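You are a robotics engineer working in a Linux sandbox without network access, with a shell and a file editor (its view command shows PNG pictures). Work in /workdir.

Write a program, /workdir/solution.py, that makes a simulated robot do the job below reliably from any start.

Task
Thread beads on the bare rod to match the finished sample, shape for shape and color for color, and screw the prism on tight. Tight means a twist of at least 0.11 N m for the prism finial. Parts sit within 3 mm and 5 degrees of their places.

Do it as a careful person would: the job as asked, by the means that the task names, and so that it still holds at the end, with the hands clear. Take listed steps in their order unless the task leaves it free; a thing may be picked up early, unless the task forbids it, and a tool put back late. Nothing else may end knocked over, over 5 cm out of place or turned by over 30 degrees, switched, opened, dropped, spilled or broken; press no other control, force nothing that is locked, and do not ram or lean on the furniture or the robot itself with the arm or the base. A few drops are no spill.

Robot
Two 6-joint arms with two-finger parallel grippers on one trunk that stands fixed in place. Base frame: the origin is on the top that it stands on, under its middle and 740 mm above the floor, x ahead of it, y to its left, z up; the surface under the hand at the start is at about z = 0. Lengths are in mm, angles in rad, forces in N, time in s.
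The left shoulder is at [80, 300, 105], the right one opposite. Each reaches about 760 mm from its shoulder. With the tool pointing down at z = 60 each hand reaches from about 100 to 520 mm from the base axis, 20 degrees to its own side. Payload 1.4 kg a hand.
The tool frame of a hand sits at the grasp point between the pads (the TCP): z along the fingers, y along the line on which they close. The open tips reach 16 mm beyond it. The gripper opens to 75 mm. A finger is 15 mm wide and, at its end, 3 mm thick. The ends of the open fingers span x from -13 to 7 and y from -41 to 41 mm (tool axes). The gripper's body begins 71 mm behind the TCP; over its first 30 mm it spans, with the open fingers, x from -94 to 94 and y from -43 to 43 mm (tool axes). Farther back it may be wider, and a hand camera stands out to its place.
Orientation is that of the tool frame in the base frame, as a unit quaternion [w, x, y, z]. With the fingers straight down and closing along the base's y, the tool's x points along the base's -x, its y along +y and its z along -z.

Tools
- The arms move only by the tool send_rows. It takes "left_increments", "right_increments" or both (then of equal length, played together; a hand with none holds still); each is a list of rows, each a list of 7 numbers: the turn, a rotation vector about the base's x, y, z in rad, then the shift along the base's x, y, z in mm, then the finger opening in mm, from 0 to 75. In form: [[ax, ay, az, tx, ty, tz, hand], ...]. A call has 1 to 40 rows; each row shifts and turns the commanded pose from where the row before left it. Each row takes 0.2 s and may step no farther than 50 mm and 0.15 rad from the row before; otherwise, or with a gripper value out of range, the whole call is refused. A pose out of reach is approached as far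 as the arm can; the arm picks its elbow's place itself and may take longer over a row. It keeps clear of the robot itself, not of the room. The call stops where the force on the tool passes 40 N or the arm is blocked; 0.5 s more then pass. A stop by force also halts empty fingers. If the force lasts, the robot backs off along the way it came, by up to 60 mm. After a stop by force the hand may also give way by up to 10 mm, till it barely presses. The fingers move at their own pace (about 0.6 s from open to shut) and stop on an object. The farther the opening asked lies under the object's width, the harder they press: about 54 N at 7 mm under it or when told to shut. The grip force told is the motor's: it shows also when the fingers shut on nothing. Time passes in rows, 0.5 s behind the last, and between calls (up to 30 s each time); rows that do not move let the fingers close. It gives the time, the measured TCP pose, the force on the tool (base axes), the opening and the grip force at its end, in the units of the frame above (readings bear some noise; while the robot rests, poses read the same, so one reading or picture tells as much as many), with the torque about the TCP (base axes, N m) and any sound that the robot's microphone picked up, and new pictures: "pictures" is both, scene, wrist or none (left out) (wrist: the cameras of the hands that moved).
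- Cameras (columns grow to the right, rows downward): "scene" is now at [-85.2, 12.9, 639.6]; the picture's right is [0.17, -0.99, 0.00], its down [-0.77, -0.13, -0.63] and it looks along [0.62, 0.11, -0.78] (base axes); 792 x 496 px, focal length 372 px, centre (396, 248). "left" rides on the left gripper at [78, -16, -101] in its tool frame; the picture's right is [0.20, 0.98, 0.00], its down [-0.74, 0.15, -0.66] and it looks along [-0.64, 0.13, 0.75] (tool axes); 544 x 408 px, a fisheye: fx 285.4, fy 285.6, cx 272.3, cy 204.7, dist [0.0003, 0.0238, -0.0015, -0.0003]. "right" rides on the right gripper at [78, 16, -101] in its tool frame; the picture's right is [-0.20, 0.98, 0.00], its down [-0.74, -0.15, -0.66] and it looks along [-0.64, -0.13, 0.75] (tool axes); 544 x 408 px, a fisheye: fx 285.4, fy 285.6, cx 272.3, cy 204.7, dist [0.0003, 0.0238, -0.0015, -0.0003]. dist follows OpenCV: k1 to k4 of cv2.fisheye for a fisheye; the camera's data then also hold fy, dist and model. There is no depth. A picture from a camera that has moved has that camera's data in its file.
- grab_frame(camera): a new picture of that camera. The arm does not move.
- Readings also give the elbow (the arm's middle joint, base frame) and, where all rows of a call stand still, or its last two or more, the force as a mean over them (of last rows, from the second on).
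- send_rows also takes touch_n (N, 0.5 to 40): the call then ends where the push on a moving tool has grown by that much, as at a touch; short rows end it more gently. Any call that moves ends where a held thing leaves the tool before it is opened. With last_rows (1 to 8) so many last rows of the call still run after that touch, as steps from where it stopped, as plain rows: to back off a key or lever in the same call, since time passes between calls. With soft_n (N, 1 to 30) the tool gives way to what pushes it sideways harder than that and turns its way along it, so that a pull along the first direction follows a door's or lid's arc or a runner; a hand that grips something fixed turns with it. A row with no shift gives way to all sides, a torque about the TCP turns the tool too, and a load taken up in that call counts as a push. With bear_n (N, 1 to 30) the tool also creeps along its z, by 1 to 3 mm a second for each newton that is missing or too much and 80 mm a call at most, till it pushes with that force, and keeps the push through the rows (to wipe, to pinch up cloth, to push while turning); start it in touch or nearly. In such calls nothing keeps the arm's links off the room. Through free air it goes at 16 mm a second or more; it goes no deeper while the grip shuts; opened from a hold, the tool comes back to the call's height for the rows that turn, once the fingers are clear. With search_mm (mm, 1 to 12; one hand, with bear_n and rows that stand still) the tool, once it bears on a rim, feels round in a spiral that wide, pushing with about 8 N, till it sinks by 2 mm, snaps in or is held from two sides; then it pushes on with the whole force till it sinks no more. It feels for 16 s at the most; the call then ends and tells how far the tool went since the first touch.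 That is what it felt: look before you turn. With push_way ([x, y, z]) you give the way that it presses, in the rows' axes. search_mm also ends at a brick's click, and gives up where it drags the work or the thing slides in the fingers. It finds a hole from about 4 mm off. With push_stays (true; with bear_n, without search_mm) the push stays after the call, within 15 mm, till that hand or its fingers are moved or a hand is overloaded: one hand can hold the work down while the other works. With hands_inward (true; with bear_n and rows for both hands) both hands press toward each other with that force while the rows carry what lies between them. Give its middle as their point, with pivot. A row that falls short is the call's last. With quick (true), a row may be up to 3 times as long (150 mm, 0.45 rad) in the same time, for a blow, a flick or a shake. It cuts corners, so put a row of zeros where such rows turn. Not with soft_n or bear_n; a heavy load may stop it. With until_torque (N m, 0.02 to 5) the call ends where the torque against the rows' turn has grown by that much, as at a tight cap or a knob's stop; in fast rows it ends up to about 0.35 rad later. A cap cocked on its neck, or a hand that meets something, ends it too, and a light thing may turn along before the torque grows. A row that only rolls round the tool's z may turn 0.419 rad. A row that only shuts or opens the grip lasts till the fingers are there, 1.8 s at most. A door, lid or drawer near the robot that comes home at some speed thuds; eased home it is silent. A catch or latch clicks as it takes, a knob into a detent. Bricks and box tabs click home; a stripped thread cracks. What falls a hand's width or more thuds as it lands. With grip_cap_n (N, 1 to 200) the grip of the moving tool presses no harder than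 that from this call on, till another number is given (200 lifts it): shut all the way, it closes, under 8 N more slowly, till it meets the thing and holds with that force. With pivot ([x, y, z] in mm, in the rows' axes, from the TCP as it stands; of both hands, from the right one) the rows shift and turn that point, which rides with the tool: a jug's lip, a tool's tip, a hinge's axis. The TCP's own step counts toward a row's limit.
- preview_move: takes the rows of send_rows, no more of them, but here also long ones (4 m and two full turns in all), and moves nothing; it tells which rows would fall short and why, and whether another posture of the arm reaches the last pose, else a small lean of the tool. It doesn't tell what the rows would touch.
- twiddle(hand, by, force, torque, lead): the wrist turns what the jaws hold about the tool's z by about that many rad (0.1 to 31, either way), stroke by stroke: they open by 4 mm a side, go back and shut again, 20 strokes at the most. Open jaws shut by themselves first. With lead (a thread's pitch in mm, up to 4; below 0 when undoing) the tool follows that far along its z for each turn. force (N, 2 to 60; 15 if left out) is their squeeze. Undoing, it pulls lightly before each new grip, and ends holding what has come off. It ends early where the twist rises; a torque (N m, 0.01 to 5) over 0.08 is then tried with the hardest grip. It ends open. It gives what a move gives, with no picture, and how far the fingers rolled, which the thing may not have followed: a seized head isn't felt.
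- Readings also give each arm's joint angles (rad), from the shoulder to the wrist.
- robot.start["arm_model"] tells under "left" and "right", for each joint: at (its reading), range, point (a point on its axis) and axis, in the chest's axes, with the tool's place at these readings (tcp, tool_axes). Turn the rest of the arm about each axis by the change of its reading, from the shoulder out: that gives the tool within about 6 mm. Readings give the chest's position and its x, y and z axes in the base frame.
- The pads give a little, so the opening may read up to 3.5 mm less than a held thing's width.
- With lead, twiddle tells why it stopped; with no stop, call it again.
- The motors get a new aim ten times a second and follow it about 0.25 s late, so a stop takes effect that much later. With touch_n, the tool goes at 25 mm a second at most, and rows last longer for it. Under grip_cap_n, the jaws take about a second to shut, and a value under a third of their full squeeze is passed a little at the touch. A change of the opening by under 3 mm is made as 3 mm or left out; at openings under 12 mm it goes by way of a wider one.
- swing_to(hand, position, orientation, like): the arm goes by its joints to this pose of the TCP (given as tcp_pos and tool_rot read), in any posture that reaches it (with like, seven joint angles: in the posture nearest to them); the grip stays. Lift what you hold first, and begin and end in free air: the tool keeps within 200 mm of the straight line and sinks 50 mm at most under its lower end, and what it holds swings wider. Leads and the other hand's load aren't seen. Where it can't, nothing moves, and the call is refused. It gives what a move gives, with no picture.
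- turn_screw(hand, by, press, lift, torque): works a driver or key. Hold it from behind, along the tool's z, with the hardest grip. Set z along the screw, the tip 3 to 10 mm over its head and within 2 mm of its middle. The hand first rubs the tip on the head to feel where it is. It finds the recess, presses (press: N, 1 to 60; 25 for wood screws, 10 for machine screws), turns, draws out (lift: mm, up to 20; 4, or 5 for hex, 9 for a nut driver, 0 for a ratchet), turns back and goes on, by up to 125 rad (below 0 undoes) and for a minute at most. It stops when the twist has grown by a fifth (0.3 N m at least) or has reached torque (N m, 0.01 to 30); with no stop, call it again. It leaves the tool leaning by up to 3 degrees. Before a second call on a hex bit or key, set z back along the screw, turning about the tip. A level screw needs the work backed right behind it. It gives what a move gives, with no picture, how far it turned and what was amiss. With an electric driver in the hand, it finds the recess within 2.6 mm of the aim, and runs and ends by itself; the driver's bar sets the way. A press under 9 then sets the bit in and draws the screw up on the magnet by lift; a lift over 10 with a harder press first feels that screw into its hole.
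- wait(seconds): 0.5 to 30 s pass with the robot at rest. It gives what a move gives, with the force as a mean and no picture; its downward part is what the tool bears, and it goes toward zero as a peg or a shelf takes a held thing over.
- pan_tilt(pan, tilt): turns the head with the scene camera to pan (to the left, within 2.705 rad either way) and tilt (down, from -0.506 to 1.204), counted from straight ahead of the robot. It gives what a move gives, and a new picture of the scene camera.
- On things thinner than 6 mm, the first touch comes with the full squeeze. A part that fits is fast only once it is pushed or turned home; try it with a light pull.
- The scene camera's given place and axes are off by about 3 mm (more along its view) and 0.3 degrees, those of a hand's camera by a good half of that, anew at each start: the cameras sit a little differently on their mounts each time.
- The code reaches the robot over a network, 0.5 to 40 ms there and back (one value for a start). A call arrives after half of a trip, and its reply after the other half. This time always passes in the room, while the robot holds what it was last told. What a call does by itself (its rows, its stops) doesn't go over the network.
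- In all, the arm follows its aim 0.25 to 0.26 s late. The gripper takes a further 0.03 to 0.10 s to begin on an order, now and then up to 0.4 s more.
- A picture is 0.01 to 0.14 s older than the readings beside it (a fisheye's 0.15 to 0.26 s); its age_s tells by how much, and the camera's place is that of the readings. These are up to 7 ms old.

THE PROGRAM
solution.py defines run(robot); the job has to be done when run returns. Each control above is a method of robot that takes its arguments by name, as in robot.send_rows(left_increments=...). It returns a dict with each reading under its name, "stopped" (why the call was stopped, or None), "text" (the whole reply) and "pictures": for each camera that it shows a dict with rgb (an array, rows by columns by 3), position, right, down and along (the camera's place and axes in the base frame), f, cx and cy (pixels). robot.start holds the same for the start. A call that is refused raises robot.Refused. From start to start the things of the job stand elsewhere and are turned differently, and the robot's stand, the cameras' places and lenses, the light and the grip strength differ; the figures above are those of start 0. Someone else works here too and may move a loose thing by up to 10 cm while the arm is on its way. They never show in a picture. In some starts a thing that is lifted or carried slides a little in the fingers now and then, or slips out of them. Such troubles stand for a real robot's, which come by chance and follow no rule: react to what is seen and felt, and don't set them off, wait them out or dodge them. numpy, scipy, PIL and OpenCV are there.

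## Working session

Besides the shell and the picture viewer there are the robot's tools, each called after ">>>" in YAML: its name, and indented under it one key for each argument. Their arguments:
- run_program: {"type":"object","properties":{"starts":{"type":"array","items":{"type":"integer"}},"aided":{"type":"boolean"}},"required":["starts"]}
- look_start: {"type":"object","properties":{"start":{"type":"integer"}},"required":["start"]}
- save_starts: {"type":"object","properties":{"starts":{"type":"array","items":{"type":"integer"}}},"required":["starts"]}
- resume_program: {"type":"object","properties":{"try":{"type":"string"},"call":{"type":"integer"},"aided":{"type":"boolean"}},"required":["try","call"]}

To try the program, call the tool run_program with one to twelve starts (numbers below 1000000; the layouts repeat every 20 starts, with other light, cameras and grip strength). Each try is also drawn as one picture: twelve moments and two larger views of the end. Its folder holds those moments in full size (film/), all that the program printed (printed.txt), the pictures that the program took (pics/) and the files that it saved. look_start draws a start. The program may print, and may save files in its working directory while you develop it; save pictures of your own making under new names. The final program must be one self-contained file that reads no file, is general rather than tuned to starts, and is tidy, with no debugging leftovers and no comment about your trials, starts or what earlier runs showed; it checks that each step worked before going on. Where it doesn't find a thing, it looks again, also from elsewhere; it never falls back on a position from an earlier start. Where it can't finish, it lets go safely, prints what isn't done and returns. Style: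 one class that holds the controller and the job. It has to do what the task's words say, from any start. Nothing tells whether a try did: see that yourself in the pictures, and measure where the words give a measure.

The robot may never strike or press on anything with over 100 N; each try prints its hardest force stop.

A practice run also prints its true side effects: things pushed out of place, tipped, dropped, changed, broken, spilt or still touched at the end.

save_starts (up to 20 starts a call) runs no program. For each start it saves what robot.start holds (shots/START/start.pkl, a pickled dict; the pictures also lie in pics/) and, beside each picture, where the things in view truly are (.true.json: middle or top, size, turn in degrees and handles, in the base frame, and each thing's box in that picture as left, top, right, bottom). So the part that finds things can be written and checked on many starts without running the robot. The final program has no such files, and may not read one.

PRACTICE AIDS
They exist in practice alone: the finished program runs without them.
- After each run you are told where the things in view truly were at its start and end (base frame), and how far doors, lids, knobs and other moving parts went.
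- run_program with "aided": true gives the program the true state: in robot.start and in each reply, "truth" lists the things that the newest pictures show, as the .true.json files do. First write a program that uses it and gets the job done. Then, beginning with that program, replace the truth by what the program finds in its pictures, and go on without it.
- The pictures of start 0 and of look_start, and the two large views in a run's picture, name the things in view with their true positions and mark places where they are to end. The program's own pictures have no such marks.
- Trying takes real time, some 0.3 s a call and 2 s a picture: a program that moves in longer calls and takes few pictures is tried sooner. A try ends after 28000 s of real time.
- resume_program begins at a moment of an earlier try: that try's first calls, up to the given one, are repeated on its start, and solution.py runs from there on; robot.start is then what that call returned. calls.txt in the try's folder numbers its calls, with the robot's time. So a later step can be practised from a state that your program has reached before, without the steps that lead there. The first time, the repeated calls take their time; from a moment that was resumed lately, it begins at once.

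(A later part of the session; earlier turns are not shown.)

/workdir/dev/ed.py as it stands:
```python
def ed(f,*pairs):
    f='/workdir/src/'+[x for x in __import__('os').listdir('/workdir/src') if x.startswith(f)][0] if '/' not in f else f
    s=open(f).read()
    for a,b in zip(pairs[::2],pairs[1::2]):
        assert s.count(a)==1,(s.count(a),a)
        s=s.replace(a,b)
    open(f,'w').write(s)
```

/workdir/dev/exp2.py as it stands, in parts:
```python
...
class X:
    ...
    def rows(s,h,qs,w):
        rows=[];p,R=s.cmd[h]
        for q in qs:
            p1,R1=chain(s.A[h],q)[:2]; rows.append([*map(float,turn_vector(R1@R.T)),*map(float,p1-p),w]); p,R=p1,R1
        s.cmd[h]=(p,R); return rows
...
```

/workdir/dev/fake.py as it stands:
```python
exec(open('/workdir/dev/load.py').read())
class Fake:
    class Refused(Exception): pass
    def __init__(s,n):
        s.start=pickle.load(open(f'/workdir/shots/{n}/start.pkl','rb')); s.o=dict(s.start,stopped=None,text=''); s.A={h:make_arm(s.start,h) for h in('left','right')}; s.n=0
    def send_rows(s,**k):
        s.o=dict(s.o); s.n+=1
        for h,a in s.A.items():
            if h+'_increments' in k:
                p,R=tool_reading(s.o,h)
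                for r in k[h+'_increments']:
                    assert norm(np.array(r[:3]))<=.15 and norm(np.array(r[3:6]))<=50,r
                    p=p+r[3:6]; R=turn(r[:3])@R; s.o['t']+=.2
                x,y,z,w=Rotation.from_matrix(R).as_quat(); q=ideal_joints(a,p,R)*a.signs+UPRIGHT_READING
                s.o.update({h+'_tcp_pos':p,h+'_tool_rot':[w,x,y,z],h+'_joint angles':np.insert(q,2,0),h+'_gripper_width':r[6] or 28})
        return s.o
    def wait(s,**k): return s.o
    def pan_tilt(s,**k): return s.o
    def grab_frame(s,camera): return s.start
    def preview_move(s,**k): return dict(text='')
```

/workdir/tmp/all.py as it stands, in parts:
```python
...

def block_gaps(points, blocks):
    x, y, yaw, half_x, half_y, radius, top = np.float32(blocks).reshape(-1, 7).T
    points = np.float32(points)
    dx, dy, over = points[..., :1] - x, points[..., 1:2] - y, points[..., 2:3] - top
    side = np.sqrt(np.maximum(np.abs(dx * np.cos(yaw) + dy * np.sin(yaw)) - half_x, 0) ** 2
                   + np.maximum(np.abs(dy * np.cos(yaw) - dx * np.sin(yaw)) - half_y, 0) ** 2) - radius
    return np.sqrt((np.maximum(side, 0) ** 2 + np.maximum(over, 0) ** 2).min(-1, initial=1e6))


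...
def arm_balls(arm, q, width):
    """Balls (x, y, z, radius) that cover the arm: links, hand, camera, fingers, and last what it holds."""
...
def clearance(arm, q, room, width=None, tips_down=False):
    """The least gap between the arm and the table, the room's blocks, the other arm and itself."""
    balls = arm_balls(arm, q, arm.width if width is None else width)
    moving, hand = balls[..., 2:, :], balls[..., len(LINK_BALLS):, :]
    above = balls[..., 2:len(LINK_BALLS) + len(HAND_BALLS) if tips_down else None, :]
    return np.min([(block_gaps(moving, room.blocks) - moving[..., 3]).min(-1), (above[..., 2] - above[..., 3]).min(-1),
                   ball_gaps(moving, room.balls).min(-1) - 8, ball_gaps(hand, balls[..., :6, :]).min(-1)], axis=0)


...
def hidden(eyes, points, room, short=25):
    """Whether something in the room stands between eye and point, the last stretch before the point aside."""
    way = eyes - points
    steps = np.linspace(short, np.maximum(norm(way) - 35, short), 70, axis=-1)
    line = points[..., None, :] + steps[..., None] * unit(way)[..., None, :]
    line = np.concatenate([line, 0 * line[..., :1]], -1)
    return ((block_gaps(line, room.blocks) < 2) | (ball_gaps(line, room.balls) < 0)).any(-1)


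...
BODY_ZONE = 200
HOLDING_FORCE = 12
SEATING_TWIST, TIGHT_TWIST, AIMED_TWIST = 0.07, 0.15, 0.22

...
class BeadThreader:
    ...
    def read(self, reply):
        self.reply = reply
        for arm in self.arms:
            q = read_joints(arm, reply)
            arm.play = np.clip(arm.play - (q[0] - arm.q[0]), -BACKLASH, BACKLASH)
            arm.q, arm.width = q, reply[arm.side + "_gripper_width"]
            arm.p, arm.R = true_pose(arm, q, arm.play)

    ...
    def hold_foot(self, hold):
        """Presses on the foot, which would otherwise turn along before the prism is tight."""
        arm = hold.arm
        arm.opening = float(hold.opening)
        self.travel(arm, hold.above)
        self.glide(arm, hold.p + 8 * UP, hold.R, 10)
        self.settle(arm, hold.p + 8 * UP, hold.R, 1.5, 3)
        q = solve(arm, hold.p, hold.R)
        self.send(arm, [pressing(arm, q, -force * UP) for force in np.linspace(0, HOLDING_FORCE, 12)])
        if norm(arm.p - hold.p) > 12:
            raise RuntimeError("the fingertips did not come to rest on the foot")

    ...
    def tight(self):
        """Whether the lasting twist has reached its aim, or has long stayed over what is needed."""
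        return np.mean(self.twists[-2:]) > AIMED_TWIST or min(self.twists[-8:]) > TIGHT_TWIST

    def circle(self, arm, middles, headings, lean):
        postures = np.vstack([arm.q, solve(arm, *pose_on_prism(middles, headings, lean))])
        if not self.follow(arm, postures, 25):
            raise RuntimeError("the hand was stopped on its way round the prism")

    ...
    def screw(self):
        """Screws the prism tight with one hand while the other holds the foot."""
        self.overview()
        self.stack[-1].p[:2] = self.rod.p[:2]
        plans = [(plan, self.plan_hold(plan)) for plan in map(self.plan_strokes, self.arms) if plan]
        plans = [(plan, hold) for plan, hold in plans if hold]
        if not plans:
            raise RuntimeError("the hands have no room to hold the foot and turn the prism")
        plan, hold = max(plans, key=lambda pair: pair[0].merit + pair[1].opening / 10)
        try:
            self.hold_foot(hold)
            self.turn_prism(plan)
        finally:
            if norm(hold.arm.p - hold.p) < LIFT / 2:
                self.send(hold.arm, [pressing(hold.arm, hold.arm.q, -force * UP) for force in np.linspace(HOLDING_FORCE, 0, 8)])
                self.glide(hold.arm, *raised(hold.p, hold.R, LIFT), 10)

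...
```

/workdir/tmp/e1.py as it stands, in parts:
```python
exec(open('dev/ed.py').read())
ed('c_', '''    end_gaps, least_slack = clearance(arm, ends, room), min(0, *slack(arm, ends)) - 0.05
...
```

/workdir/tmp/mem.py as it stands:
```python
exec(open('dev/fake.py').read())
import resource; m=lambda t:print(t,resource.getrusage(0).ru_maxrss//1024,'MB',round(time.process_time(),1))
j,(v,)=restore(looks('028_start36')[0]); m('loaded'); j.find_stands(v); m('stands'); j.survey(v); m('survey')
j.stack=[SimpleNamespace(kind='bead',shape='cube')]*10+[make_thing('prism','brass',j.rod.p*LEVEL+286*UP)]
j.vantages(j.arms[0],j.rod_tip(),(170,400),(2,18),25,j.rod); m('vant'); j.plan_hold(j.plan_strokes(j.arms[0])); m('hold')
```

```bash
cd /workdir && grep -h "TEXT" runs/02[0-8]_*/out.txt | sed 's/^ *\[[0-9]*\] //; s/-\?[0-9]\+\(\.[0-9]\+\)\?/#/g' | cut -c1-170 | sort | uniq -c | sort -rn | head -14; python3 - <<'E'
import pickle,numpy as np,collections
np.set_printoptions(precision=2,suppress=True,linewidth=200)
for run in('022_start23','028_start25','028_start34','022_start47'):
    L=pickle.load(open(f'runs/{run}/log.pkl','rb')); C=collections.Counter(k for n,a,o in L for k in o if not k.startswith(('left_','right_')))
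    print(run,dict(C))
    for i,(n,a,o) in enumerate(L):
        if 'crack' in o['text'] or 'heard' in o['text'] and i>750: print(i,o['text'][-200:])
L=pickle.load(open('runs/028_start25/log.pkl','rb')); T={}
for i,(n,a,o) in enumerate(L):
    for x in o.get('truth') or []: T[x['name']]=x
    if 1124<i<1168 and (n=='send_rows' or a.get('seconds',0)>1): print(i+1,n,o['t'],o['right_wrist_torque'],o['right_force'],o['right_gripper_width'],T['prism finial']['centre'],T['prism finial']['yaw'],T['prism finial']['tilt'],T['marble foot']['yaw'],[ (T[k]['yaw']-T['marble foot']['yaw'])%360 for k in('faceted amethyst bead','cube lapis bead','cube amber bead','flat onyx bead')])
print(T['prism finial'])
E
```

```text
     72 TEXT ['heard: thud']
     16 TEXT ["right hand out of reach, approached as far as the arm can: row # (row #: the arm would meet the robot's body; short by # mm and # rad)"]
      4 TEXT ['stops so far: #, the hardest at # N']
      3 TEXT ['stopped in row # (right hand): the held thing left the tool; the commanded pose is now the measured one']
      2 TEXT ['heard: thud', 'stopped in row # (left hand): the held thing left the tool; the commanded pose is now the measured one']
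      1 TEXT ['stops so far: #, the hardest at # N', 'stopped in row # (right hand): the force on the tool passed its limit at # N (the readings are from after the stop); the com
      1 TEXT ['stopped in row # (left hand): the held thing left the tool; the commanded pose is now the measured one']
022_start23 {'stopped': 1127, 'text': 1127, 't': 948, "left joints allow a turn about the tool's z of": 449, 'chest position': 948, 'chest axes': 948, 'head pan, tilt': 948, 'truth': 1127, 'pictures': 1127, "right joints allow a turn about the tool's z of": 211, 'taken': 179, 'heard': 5}
028_start25 {'stopped': 1193, 'text': 1193, 't': 969, "left joints allow a turn about the tool's z of": 206, 'chest position': 969, 'chest axes': 969, 'head pan, tilt': 969, 'truth': 1193, 'pictures': 1193, "right joints allow a turn about the tool's z of": 498, 'taken': 188, 'every row is in reach': 36, 'heard': 5}
028_start34 {'stopped': 1095, 'text': 1095, 't': 904, "left joints allow a turn about the tool's z of": 174, 'chest position': 904, 'chest axes': 904, 'head pan, tilt': 904, 'truth': 1095, 'pictures': 1095, "right joints allow a turn about the tool's z of": 446, 'taken': 157, 'heard': 5, 'every row is in reach': 30, 'right hand would fall short': 4}
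022_start47 {'stopped': 1104, 'text': 1104, 't': 936, "left joints allow a turn about the tool's z of": 542, 'chest position': 936, 'chest axes': 936, 'head pan, tilt': 936, 'truth': 1104, 'pictures': 1104, "right joints allow a turn about the tool's z of": 105, 'taken': 168, 'heard': 4}
1126 wait 2170.0 [-0.3, -0.28, 0.22] [-3.3, -1.0, 0.6] 30.8 [375.0, -157.0, 284.0] -7.0 0 17.0 [30.0, 98.0, 99.0, 301.0]
1130 send_rows 2175.5 [-0.27, -0.21, 0.42] [-3.1, -1.1, 2.6] 30.8 [373.0, -156.0, 284.0] -12.0 0 15.0 [30.0, 97.0, 98.0, 301.0]
1131 wait 2178.7 [-0.18, -0.46, 0.12] [-3.6, 0.7, -0.2] 30.8 [374.0, -156.0, 284.0] -13.0 0 15.0 [29.0, 97.0, 98.0, 301.0]
1135 send_rows 2184.3 [-0.15, -0.39, 0.11] [-3.7, 0.5, -0.1] 30.8 [374.0, -155.0, 284.0] -20.0 0 15.0 [29.0, 97.0, 98.0, 301.0]
1136 wait 2187.5 [-0.13, -0.43, 0.06] [-3.4, 0.2, -0.8] 30.8 [374.0, -155.0, 284.0] -20.0 0 15.0 [29.0, 97.0, 98.0, 301.0]
1140 send_rows 2193.0 [0.1, -0.44, 0.26] [-3.3, 0.4, -0.2] 30.8 [375.0, -155.0, 284.0] -26.0 0 15.0 [29.0, 97.0, 98.0, 300.0]
1141 wait 2196.2 [-0.12, -0.35, 0.04] [-3.5, 0.5, 0.8] 30.8 [375.0, -155.0, 284.0] -27.0 0 15.0 [29.0, 96.0, 98.0, 300.0]
1145 send_rows 2201.7 [-0.16, -0.39, 0.04] [-3.5, 0.6, 0.8] 30.8 [375.0, -155.0, 284.0] -33.0 0 14.0 [29.0, 97.0, 99.0, 301.0]
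1146 send_rows 2203.7 [-0.12, -0.45, 0.06] [-2.5, 0.6, 0.4] 30.8 [376.0, -155.0, 285.0] -41.0 1 14.0 [29.0, 97.0, 98.0, 301.0]
1147 send_rows 2206.6 [-0.3, -0.23, 0.07] [-4.4, 1.8, -0.3] 30.8 [376.0, -156.0, 285.0] -68.0 1 13.0 [28.0, 96.0, 98.0, 301.0]
1148 send_rows 2209.4 [-0.3, 0.05, 0.01] [-3.1, 2.7, 1.3] 30.8 [381.0, -155.0, 285.0] -92.0 1 5.0 [28.0, 96.0, 98.0, 301.0]
1149 send_rows 2210.7 [0.01, 0.02, 0.0] [-0.2, -0.2, 0.0] 69.9 [380.0, -149.0, 284.0] -92.0 0 5.0 [28.0, 96.0, 98.0, 301.0]
1150 send_rows 2217.4 [-0.04, 0.03, 0.01] [-1.1, 0.4, -1.0] 69.9 [380.0, -148.0, 284.0] -92.0 0 5.0 [28.0, 96.0, 98.0, 301.0]
1153 send_rows 2219.8 [0.01, 0.02, 0.02] [0.4, -1.5, 1.1] 69.9 [380.0, -148.0, 284.0] -92.0 0 5.0 [28.0, 96.0, 98.0, 301.0]
1154 send_rows 2220.7 [-0.02, 0.06, -0.03] [0.7, 0.0, 0.1] 69.9 [380.0, -148.0, 284.0] -92.0 0 5.0 [28.0, 96.0, 98.0, 301.0]
1155 send_rows 2221.7 [0.0, 0.01, -0.03] [-0.1, -0.7, 0.2] 69.9 [380.0, -148.0, 284.0] -92.0 0 5.0 [28.0, 96.0, 98.0, 301.0]
1156 send_rows 2222.8 [-0.08, 0.08, -0.02] [-0.3, 1.2, 0.5] 31.6 [380.0, -148.0, 284.0] -92.0 0 5.0 [28.0, 96.0, 98.0, 301.0]
1157 send_rows 2225.7 [-0.06, -0.28, 0.04] [-0.7, -0.6, 0.1] 31.6 [380.0, -148.0, 284.0] -118.0 0 5.0 [27.0, 95.0, 98.0, 301.0]
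1158 send_rows 2228.7 [-0.1, -0.09, 0.23] [-0.7, 0.0, -0.4] 31.6 [380.0, -148.0, 284.0] -145.0 0 5.0 [27.0, 95.0, 97.0, 301.0]
1159 wait 2231.8 [-0.17, -0.07, 0.06] [-0.6, 0.9, 0.5] 31.6 [380.0, -148.0, 284.0] -145.0 0 5.0 [27.0, 95.0, 97.0, 301.0]
1163 send_rows 2238.4 [-0.36, 0.08, 0.06] [-0.6, 1.7, 1.0] 31.5 [380.0, -148.0, 284.0] -172.0 0 5.0 [26.0, 94.0, 97.0, 301.0]
1164 send_rows 2240.9 [0.02, -0.07, 1.04] [1.5, -2.8, 0.4] 30.8 [380.0, -150.0, 284.0] 178.0 0 2.0 [25.0, 94.0, 96.0, 301.0]
1165 wait 2244.1 [-0.15, 0.08, 0.4] [1.3, 0.3, 0.7] 30.8 [380.0, -150.0, 284.0] 178.0 0 2.0 [25.0, 93.0, 96.0, 301.0]
{'name': 'prism finial', 'centre': [379.0, -149.0, 284.0], 'size': [34.0, 34.0, 60.0], 'yaw': 175.0, 'tilt': 0, 'foot_top_z': [254.0, 314.0]}
```

```bash
cd /workdir && python3 - <<'E'
import pickle,numpy as np
np.set_printoptions(precision=2,suppress=True,linewidth=200)
for run,h,a,b in(('028_start25','right',1055,1100),('028_start34','right',914,975),('022_start21','left',0,0)):
    L=pickle.load(open(f'runs/{run}/log.pkl','rb')); s=''
    if not a: I=[i for i,l in enumerate(L) if l[1].get('seconds',0)>1]; a,b=I[1]-1,I[14]
    for i in range(a,b):
        n,k,o=L[i]
        if h+'_force' in o: s+=('\n' if n=='send_rows' else ' ')+f"{o[h+'_wrist_torque'][2]:5.2f}({o[h+'_joint angles'][5]:.3f})"
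    print(run,s)
E
```

```text
028_start25 
 0.05(0.590)
 0.10(0.998)  0.11(0.998)  0.12(0.998)  0.12(0.998)  0.09(1.000)
 0.18(1.134)  0.16(1.136)  0.16(1.138)  0.13(1.138)  0.11(1.138)
 0.27(1.285)  0.18(1.288)  0.17(1.288)  0.18(1.290)  0.15(1.290)
 0.67(1.447)  0.20(1.454)  0.17(1.454)  0.13(1.454)  0.20(1.454)
 0.75(1.602)  0.20(1.611)  0.22(1.613)  0.15(1.613)  0.18(1.614)
 0.27(1.766)  0.13(1.766)  0.18(1.766)  0.17(1.766)  0.17(1.766)
 0.25(1.909)  0.10(1.909)  0.10(1.909)  0.11(1.909)  0.11(1.909)
 0.25(2.030)  0.10(2.033)  0.06(2.033)  0.05(2.035)  0.01(2.035)
 0.28(2.162)  0.17(2.168)  0.14(2.168)  0.20(2.168)
028_start34 
 0.03(0.511)
 0.20(0.890)  0.12(0.890)  0.10(0.890)  0.09(0.890)  0.12(0.890)
 0.21(1.021)  0.14(1.023)  0.10(1.023)  0.12(1.025)  0.12(1.025)
 0.18(1.178)  0.13(1.178)  0.12(1.178)  0.13(1.178)  0.14(1.178)
 0.36(1.309)  0.18(1.323)  0.17(1.325)  0.16(1.325)  0.18(1.326)
 0.62(1.473)  0.18(1.477)  0.17(1.478)  0.17(1.478)  0.21(1.478)
 0.53(1.613)  0.22(1.618)  0.20(1.618)  0.15(1.618)  0.15(1.618)
 0.44(1.763)  0.21(1.770)  0.22(1.770)  0.18(1.770)  0.19(1.770)
 0.29(1.939)  0.07(1.944)  0.08(1.944)  0.08(1.944)  0.06(1.944)
 0.24(2.082)  0.08(2.082)  0.09(2.082)  0.10(2.082)  0.15(2.082)
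 0.12(2.213)  0.11(2.213)  0.11(2.213)  0.11(2.213)  0.10(2.213)
 0.11(2.340)  0.12(2.340)  0.09(2.340)  0.06(2.340)  0.07(2.340)
 0.13(2.456)  0.05(2.456)  0.12(2.456)  0.10(2.456)  0.14(2.456)
022_start21 
 0.14(2.115)  0.16(2.115)  0.15(2.114)  0.16(2.114)  0.13(2.114)
 0.31(1.972)  0.12(1.969)  0.14(1.969)  0.11(1.969)  0.11(1.969)
 0.20(1.836)  0.17(1.833)  0.15(1.833)  0.13(1.833)  0.16(1.833)
 0.15(1.686)  0.18(1.684)  0.15(1.684)  0.15(1.684)  0.11(1.682)
 0.41(1.541)  0.22(1.532)  0.20(1.532)  0.16(1.531)  0.13(1.531)
 0.27(1.395)  0.19(1.389)  0.15(1.389)  0.16(1.389)  0.17(1.388)
 0.28(1.260)  0.19(1.257)  0.15(1.255)  0.16(1.255)  0.16(1.255)
 0.22(1.129)  0.16(1.126)  0.19(1.126)  0.18(1.124)  0.18(1.124)
 0.36(1.000)  0.19(0.997)  0.24(0.997)  0.20(0.997)  0.21(0.995)
 0.33(0.876)  0.19(0.873)  0.22(0.873)  0.16(0.871)  0.21(0.871)
 1.13(0.778)  0.34(0.771)  0.25(0.770)  0.23(0.770)  0.25(0.770)
 0.53(0.693)  0.30(0.684)  0.27(0.684)  0.25(0.682)  0.21(0.682)
 0.68(0.641)  0.30(0.635)  0.27(0.635)  0.23(0.634)  0.25(0.634)
 0.04(0.595)
-0.04(2.525) -0.02(2.525)
-0.01(2.506)
-0.01(2.506)
 0.08(2.508)
 0.19(2.431)
```

```bash
cd /workdir && cat > dev/tw3.py <<'E'
import pickle,sys,numpy as np,cv2
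ims=[]
for run in sys.argv[1:]:
    L=pickle.load(open(f'/workdir/runs/{run}/log.pkl','rb')); out=open(f'/workdir/runs/{run}/out.txt').read().split('\n')
    l=[l for l in out if 'STROKES' in l][0]; a=int(l[1:l.index(']')]); h=l.split()[2]; T={}; last=None; tot=np.zeros(4); rows=[]
    for i,(n,k,o) in enumerate(L):
        for x in o.get('truth') or []: T[x['name']]=x
        if i>a and h+'_force' in o:
            f=T['marble foot']; K=('prism finial','faceted amethyst bead','cube lapis bead','cube amber bead'); rel=np.array([(T[x]['yaw']-f['yaw'])%360 for x in K])
            if last is not None: tot=tot+(last-rel+180)%360-180
            last=rel; rows.append([*tot,o[h+'_wrist_torque'][2],n=='send_rows',o[h+'_gripper_width']<40,np.hypot(*o[h+'_wrist_torque'][:2]),*[T[x]['centre'][2] for x in K]])
    R=np.array(rows); im=np.full((300,520,3),255,np.uint8); px=lambda t,y:(int((t-2000)*1.15),int(270-y*240))
    for t in range(2000,2451,50): cv2.line(im,px(t,0),px(t,1.1),(225,225,225)); cv2.putText(im,str(t),px(t,-.08),0,.35,(0,0,0))
    for y in(0,.11,.25,.5,1): cv2.line(im,px(2000,y),px(2450,y),(200,200,200))
    S=R[R[:,0]>2000]
    for r in S:
        if r[6]: cv2.circle(im,px(r[0],r[4]),3 if r[5] else 1,(0,0,255) if r[5] else (255,0,0),-1)
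    for c,col in((1,(0,150,0)),(2,(200,150,0))): cv2.polylines(im,[np.array([px(r[0],.6+(r[c]-S[0,c])/100) for r in S])],False,col)
    cv2.putText(im,run,(3,12),0,.45,(0,0,0)); ims.append(im)
    print(run,'z changes',[[(int(R[i+1,0]),int(R[i+1,c])) for i in np.nonzero(np.diff(R[:,c]))[0]][:7] for c in(8,9,10)],R[0,8:], 'beads dragged before 2000',S[0,1:4])
ims+=[0*ims[0]]*(-len(ims)%3); cv2.imwrite('/workdir/tmp/m.png',np.vstack([np.hstack(ims[i:i+3]) for i in range(0,len(ims),3)]))
E
python3 dev/tw3.py 020_start4 022_start21 022_start23 022_start31 022_start37 022_start47 028_start25 028_start33 028_start34
```

```text
020_start4 z changes [[(358, 288), (779, 287), (1270, 286), (1300, 287), (1300, 286), (1680, 285), (1741, 286)], [(998, 242), (2168, 241), (2185, 242), (2192, 241), (2207, 242), (2208, 241), (2213, 242)], [(539, 218), (549, 217), (998, 218)]] [289. 241. 217. 128.] beads dragged before 2000 [0. 1. 0.]
022_start21 z changes [[(329, 288), (768, 287), (1232, 286), (1672, 285), (2139, 284), (2240, 285), (2245, 284)], [(1013, 242), (2139, 241), (2240, 242), (2245, 241), (2247, 242), (2253, 241), (2254, 242)], [(1013, 218), (2283, 219), (2285, 218)]] [289. 241. 217. 128.] beads dragged before 2000 [0. 0. 0.]
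022_start23 z changes [[(327, 288), (797, 287), (1225, 286), (1680, 285), (1696, 286), (1696, 285), (2123, 284)], [(1025, 242), (2123, 241), (2263, 242), (2264, 241), (2265, 242), (2322, 241)], [(1025, 218), (2322, 219), (2322, 217), (2359, 218)]] [289. 241. 217. 128.] beads dragged before 2000 [0. 0. 0.]
022_start31 z changes [[(330, 288), (769, 287), (1237, 286), (1674, 285), (2139, 284), (2224, 285), (2245, 286)], [(1018, 242), (2139, 241), (2224, 242), (2245, 243), (2265, 242), (2266, 241)], [(1018, 218), (2241, 219), (2266, 218)]] [289. 241. 217. 128.] beads dragged before 2000 [1. 1. 1.]
022_start37 z changes [[(326, 288), (778, 287), (1222, 286), (1675, 285), (2115, 284), (2231, 285), (2249, 284)], [(1023, 242), (2115, 241), (2231, 242), (2249, 241)], [(1023, 218), (2248, 219), (2247, 218), (2249, 219), (2249, 218)]] [289. 241. 217. 128.] beads dragged before 2000 [ 0. -1.  0.]
022_start47 z changes [[(330, 288), (769, 287), (1232, 286), (1673, 285), (2138, 284), (2257, 285), (2258, 284)], [(1014, 242), (2138, 241), (2257, 242), (2258, 241), (2264, 242), (2265, 241), (2265, 242)], [(1014, 218), (2288, 219), (2288, 217), (2288, 218), (2289, 217), (2289, 218)]] [289. 241. 217. 128.] beads dragged before 2000 [0. 1. 1.]
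028_start25 z changes [[(326, 288), (779, 287), (1219, 286), (1673, 285), (2141, 284), (2229, 285), (2229, 284)], [(1020, 242), (2141, 241), (2229, 242), (2229, 241), (2233, 242), (2236, 241), (2269, 242)], [(1020, 218), (2324, 217), (2411, 218)]] [289. 241. 217. 128.] beads dragged before 2000 [0. 0. 0.]
028_start33 z changes [[(328, 288), (767, 287), (1233, 286), (1671, 285), (2137, 284)], [(1014, 242), (2137, 241)], [(1014, 218)]] [289. 241. 217. 128.] beads dragged before 2000 [1. 0. 0.]
028_start34 z changes [[(325, 288), (764, 287), (764, 288), (791, 287), (1227, 286), (1666, 285), (2131, 284)], [(1037, 242), (2131, 241)], [(1037, 218), (2243, 217), (2250, 218), (2257, 217), (2308, 218), (2314, 217), (2315, 218)]] [289. 241. 217. 128.] beads dragged before 2000 [1. 0. 0.]
```

View /workdir/tmp/m.png

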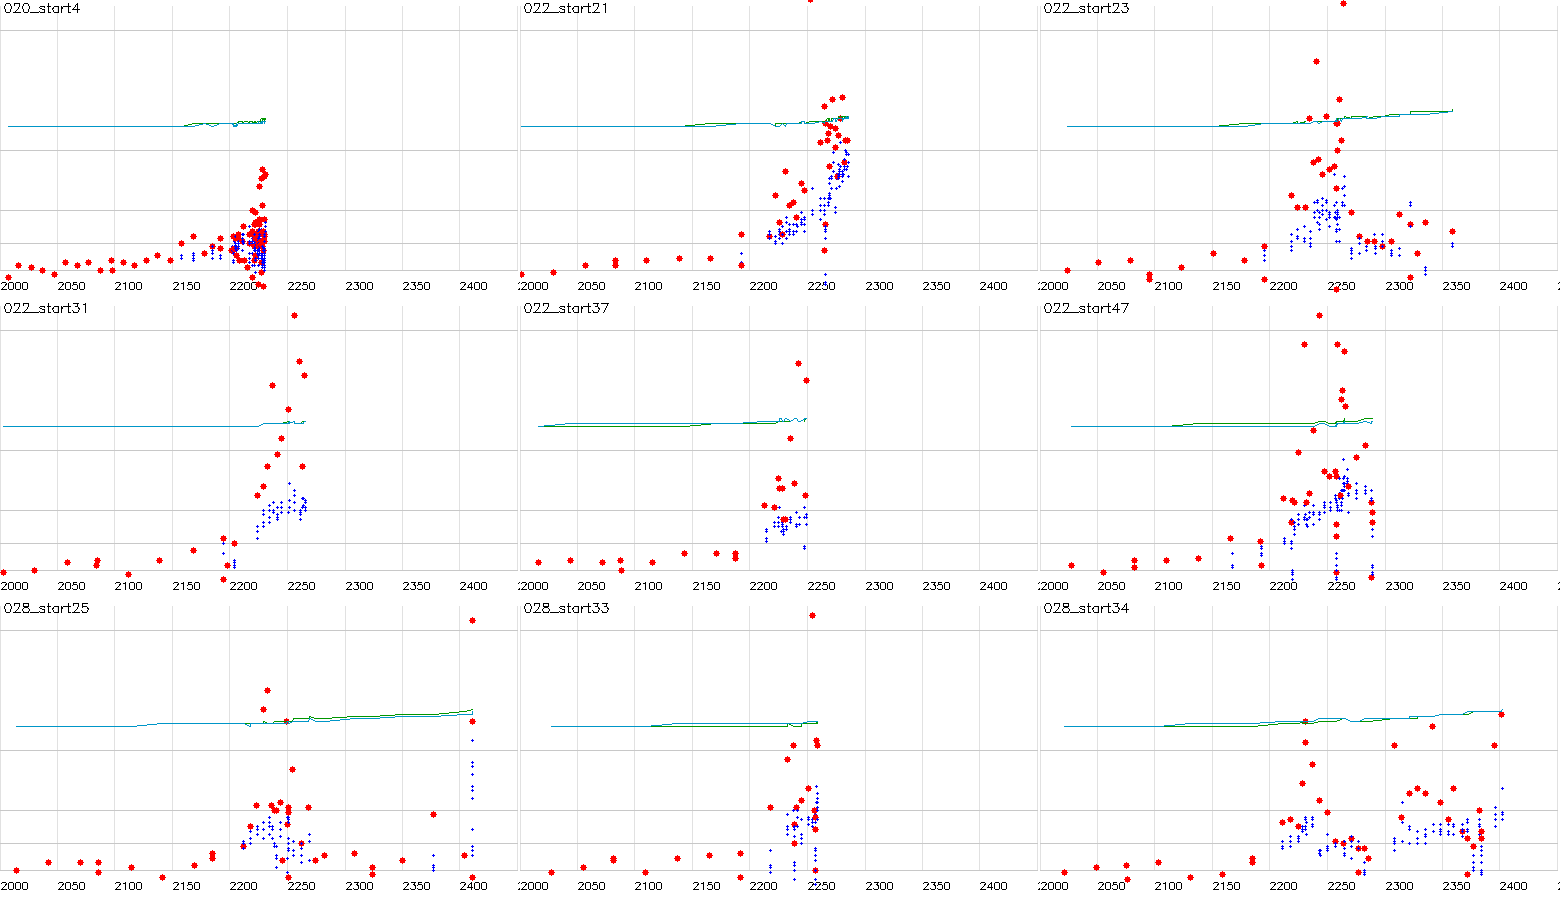

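```bash
cd /workdir && python3 - <<'E'
exec(open('dev/ed.py').read())
ed('c_','''def block_gaps(points, blocks):
    x, y, yaw''','''def in_batches(function, values, size):
    return np.concatenate([function(batch) for batch in np.array_split(values, 1 + len(values) // size)])


def block_gaps(points, blocks):
    x, y, yaw''',
'''    balls = arm_balls(arm, q, arm.width if width is None else width)
''','''    if q.size > 6 * 300:
        return in_batches(lambda some: clearance(arm, some, room, width, tips_down), q.reshape(-1, 6), 200).reshape(q.shape[:-1])
    balls = arm_balls(arm, q, arm.width if width is None else width)
''',
'''    way = eyes - points
''','''    way = eyes - points
    if way.size > 3 * 150:
        pairs = np.stack(np.broadcast_arrays(eyes, points), 1)
        return in_batches(lambda some: hidden(some[:, 0], some[:, 1], room, short), pairs, 100)
''')
ed('f_','HOLDING_FORCE = 12','HOLDING_FORCE = 20','0.07, 0.15, 0.22','0.07, 0.135, 0.18')
ed('g_','self.twists[-8:]','self.twists[-5:]','np.linspace(0, HOLDING_FORCE, 12)','np.linspace(0, HOLDING_FORCE, 16)','np.linspace(HOLDING_FORCE, 0, 8)','np.linspace(HOLDING_FORCE, 0, 12)')
E
python3 tmp/mem.py; sed -n '255,287p' runs/028_start25/out.txt | cut -c1-200; sed -n '30,44p' runs/028_start34/out.txt | cut -c1-170
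```

```text
loaded 112 MB 0.6
stands 112 MB 1.0
survey 232 MB 3.3
vant 232 MB 3.4
hold 232 MB 5.0
[680] ENTER None [-0.2 -0.2 -1.7] h -56
[683]   rod [ 379.9 -172.5  263.1] [ 0.4  0.2 -0.5] [array([ 0.2, -0.1,  0. ]), array([-0.1, -0. , -0.1])] m [0.57, 0.51]
[683]   load [2.  0.4 5.8] [-0.3  1.3  0. ] end [ 379.7 -173.6  262. ] m 0.67
[685]   settle [-0.1  0.4  3.8]
[688]   rod [ 379.6 -172.5  263.5] [-0.3 -0.   0.4] [array([ 0.2, -0.3, -0.2]), array([-0. , -0. ,  0.5])] m [0.6, 0.74]
[688]   load [2.2 0.2 5.5] [-0.9  0.7  0. ] end [ 379.8 -172.4  277.1] m 0.77
[695]   settle [-0.5 -0.4 -0.1]
[703] ENTER None [-0.3 -0.  -2. ] h -56
[706]   rod [ 379.9 -172.5  262.9] [ 0.3  0.1 -0.6] [array([ 0.1, -0. ,  0. ]), array([-0.1, -0. , -0.2])] m [0.55, 0.5]
[706]   load [2.  0.5 5.6] [-0.2  1.9  0. ] end [ 379.8 -173.6  261.8] m 0.67
[707]   settle [ 0.7 -0.1 -1.5]
[710]   rod [ 379.6 -172.6  263.4] [-0.3 -0.1  0.5] [array([ 0.2, -0.3, -0.2]), array([-0.1, -0. ,  0.4])] m [0.59, 0.68]
[710]   load [2.2 0.3 5.7] [0.1 0.3 0. ] end [ 380.3 -172.8  271.4] m 0.76
[717]   settle [0.8 1.  2.6]
[725] ENTER None [ 0.2  0.9 -1.8] h -56
[728]   rod [ 380.2 -172.3  263.2] [ 0.6  0.3 -0.3] [array([ 0.2, -0.1, -0.1]), array([-0.1, -0.1,  0.1])] m [0.56, 0.55]
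[728]   load [2.  0.5 6.1] [-0.2  0.6  0. ] end [ 380.4 -172.5  261.4] m 0.68
[730]   settle [0.4 0.1 1. ]
  [730] !! slip_on: the prism would not go on the rod
[735] t=1352 survey scene eye [-88.  -1. 627.] n=4 res [0.4 0.2 0.1] med 0.17 loose 2 former 15
[737]   settle [ 0.5 -0.2 -0.7]
[739]   rod [ 380.  -171.4  264. ] [0.2 1.  0.5] [array([ 0. , -0.1, -0. ])] m [0.38]
[740]   settle [0.1 0.4 1.1]
[744]   rod [ 380.3 -172.3  263.7] [0.5 0.2 0.2] [array([ 0.3, -0.3, -0.3]), array([ 0.1, -0.1,  0.9])] m [0.52, 0.61]
[744]   load [1.8 0.6 6.5] [ 0.7 -1.   0. ] end [ 380.  -171.8  274.5] m 0.67
[751]   settle [-0.4 -1.  -0.3]
[760] ENTER None [-0.3 -0.9 -4.4] h -56
[763]   rod [ 379.2 -172.6  263.4] [-1.1 -0.4 -0.4] [array([ 0.3, -0.1,  0. ]), array([-0.2,  0. , -0.3])] m [0.45, 0.5]
[763]   load [2.  0.  5.1] [-1.7  1.1  0. ] end [ 379.6 -172.9  259.7] m 0.74
[768]   SHOWS True 0.8
[768] MOUNTED 11
[772] t=1406 survey scene eye [-88.  -1. 627.] n=4 res [0.4 0.2 0.1] med 0.18 loose 2 former 15
[775]   settle [-0.1  0.  -0.1]
pattern [('black', 'flat', 0.71), ('violet', 'round', 0.24), ('white', 'flat', 0.41), ('blue', 'faceted', 0.3), ('amber', 'cube', 0.44), ('green', 'barrel', 0.3), ('white
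loose [('amber', 'barrel', [275.0, 192.0], 2), ('amber', 'cube', [91.0, 151.0], 2), ('brass', 'prism', [97.0, 78.0], 2), ('green', 'round', [355.0, -66.0], 2), ('green', 
[91] t=256 survey scene eye [-91.  -0. 635.] n=15 res [0.6 0.4 0.4] med 0.15 loose 13 former 0
[94] t=274 survey right eye [ 391. -105.   99.] n=3 res [0.9 0.6 0.3] med 0.59 loose 13 former 0
[94] APPROACH the flat black bead [482.6  16.3   7. ] tilt 0 right lean 42 merit 14.0 
[96]   settle [ 0.6 -1.3 -0.9]
[97]   settle [ 0.4 -0.2 -0.1]
[100]   settle [0.3 0.2 1. ]
  [103] !! take: the fingers did not get hold of the flat black bead
[106] t=295 survey scene eye [-92.  -0. 635.] n=16 res [0.7 0.6 0.4] med 0.14 loose 14 former 0
[109] t=308 survey left eye [381. 127.  97.] n=5 res [0.8 0.4 0.3] med 0.31 loose 14 former 0
[112] t=316 survey scene eye [-91.  -0. 634.] n=15 res [1.4 0.4 0.3] med 0.16 loose 13 former 1
[115] t=329 survey right eye [306. -34. 101.] n=3 res [0.4 0.4 0.1] med 0.35 loose 13 former 1
[115] APPROACH the flat black bead [449.8 -77.4   7. ] tilt 0 right lean 42 merit 12.9 
[117]   settle [-0.4  0.9  0.7]
```

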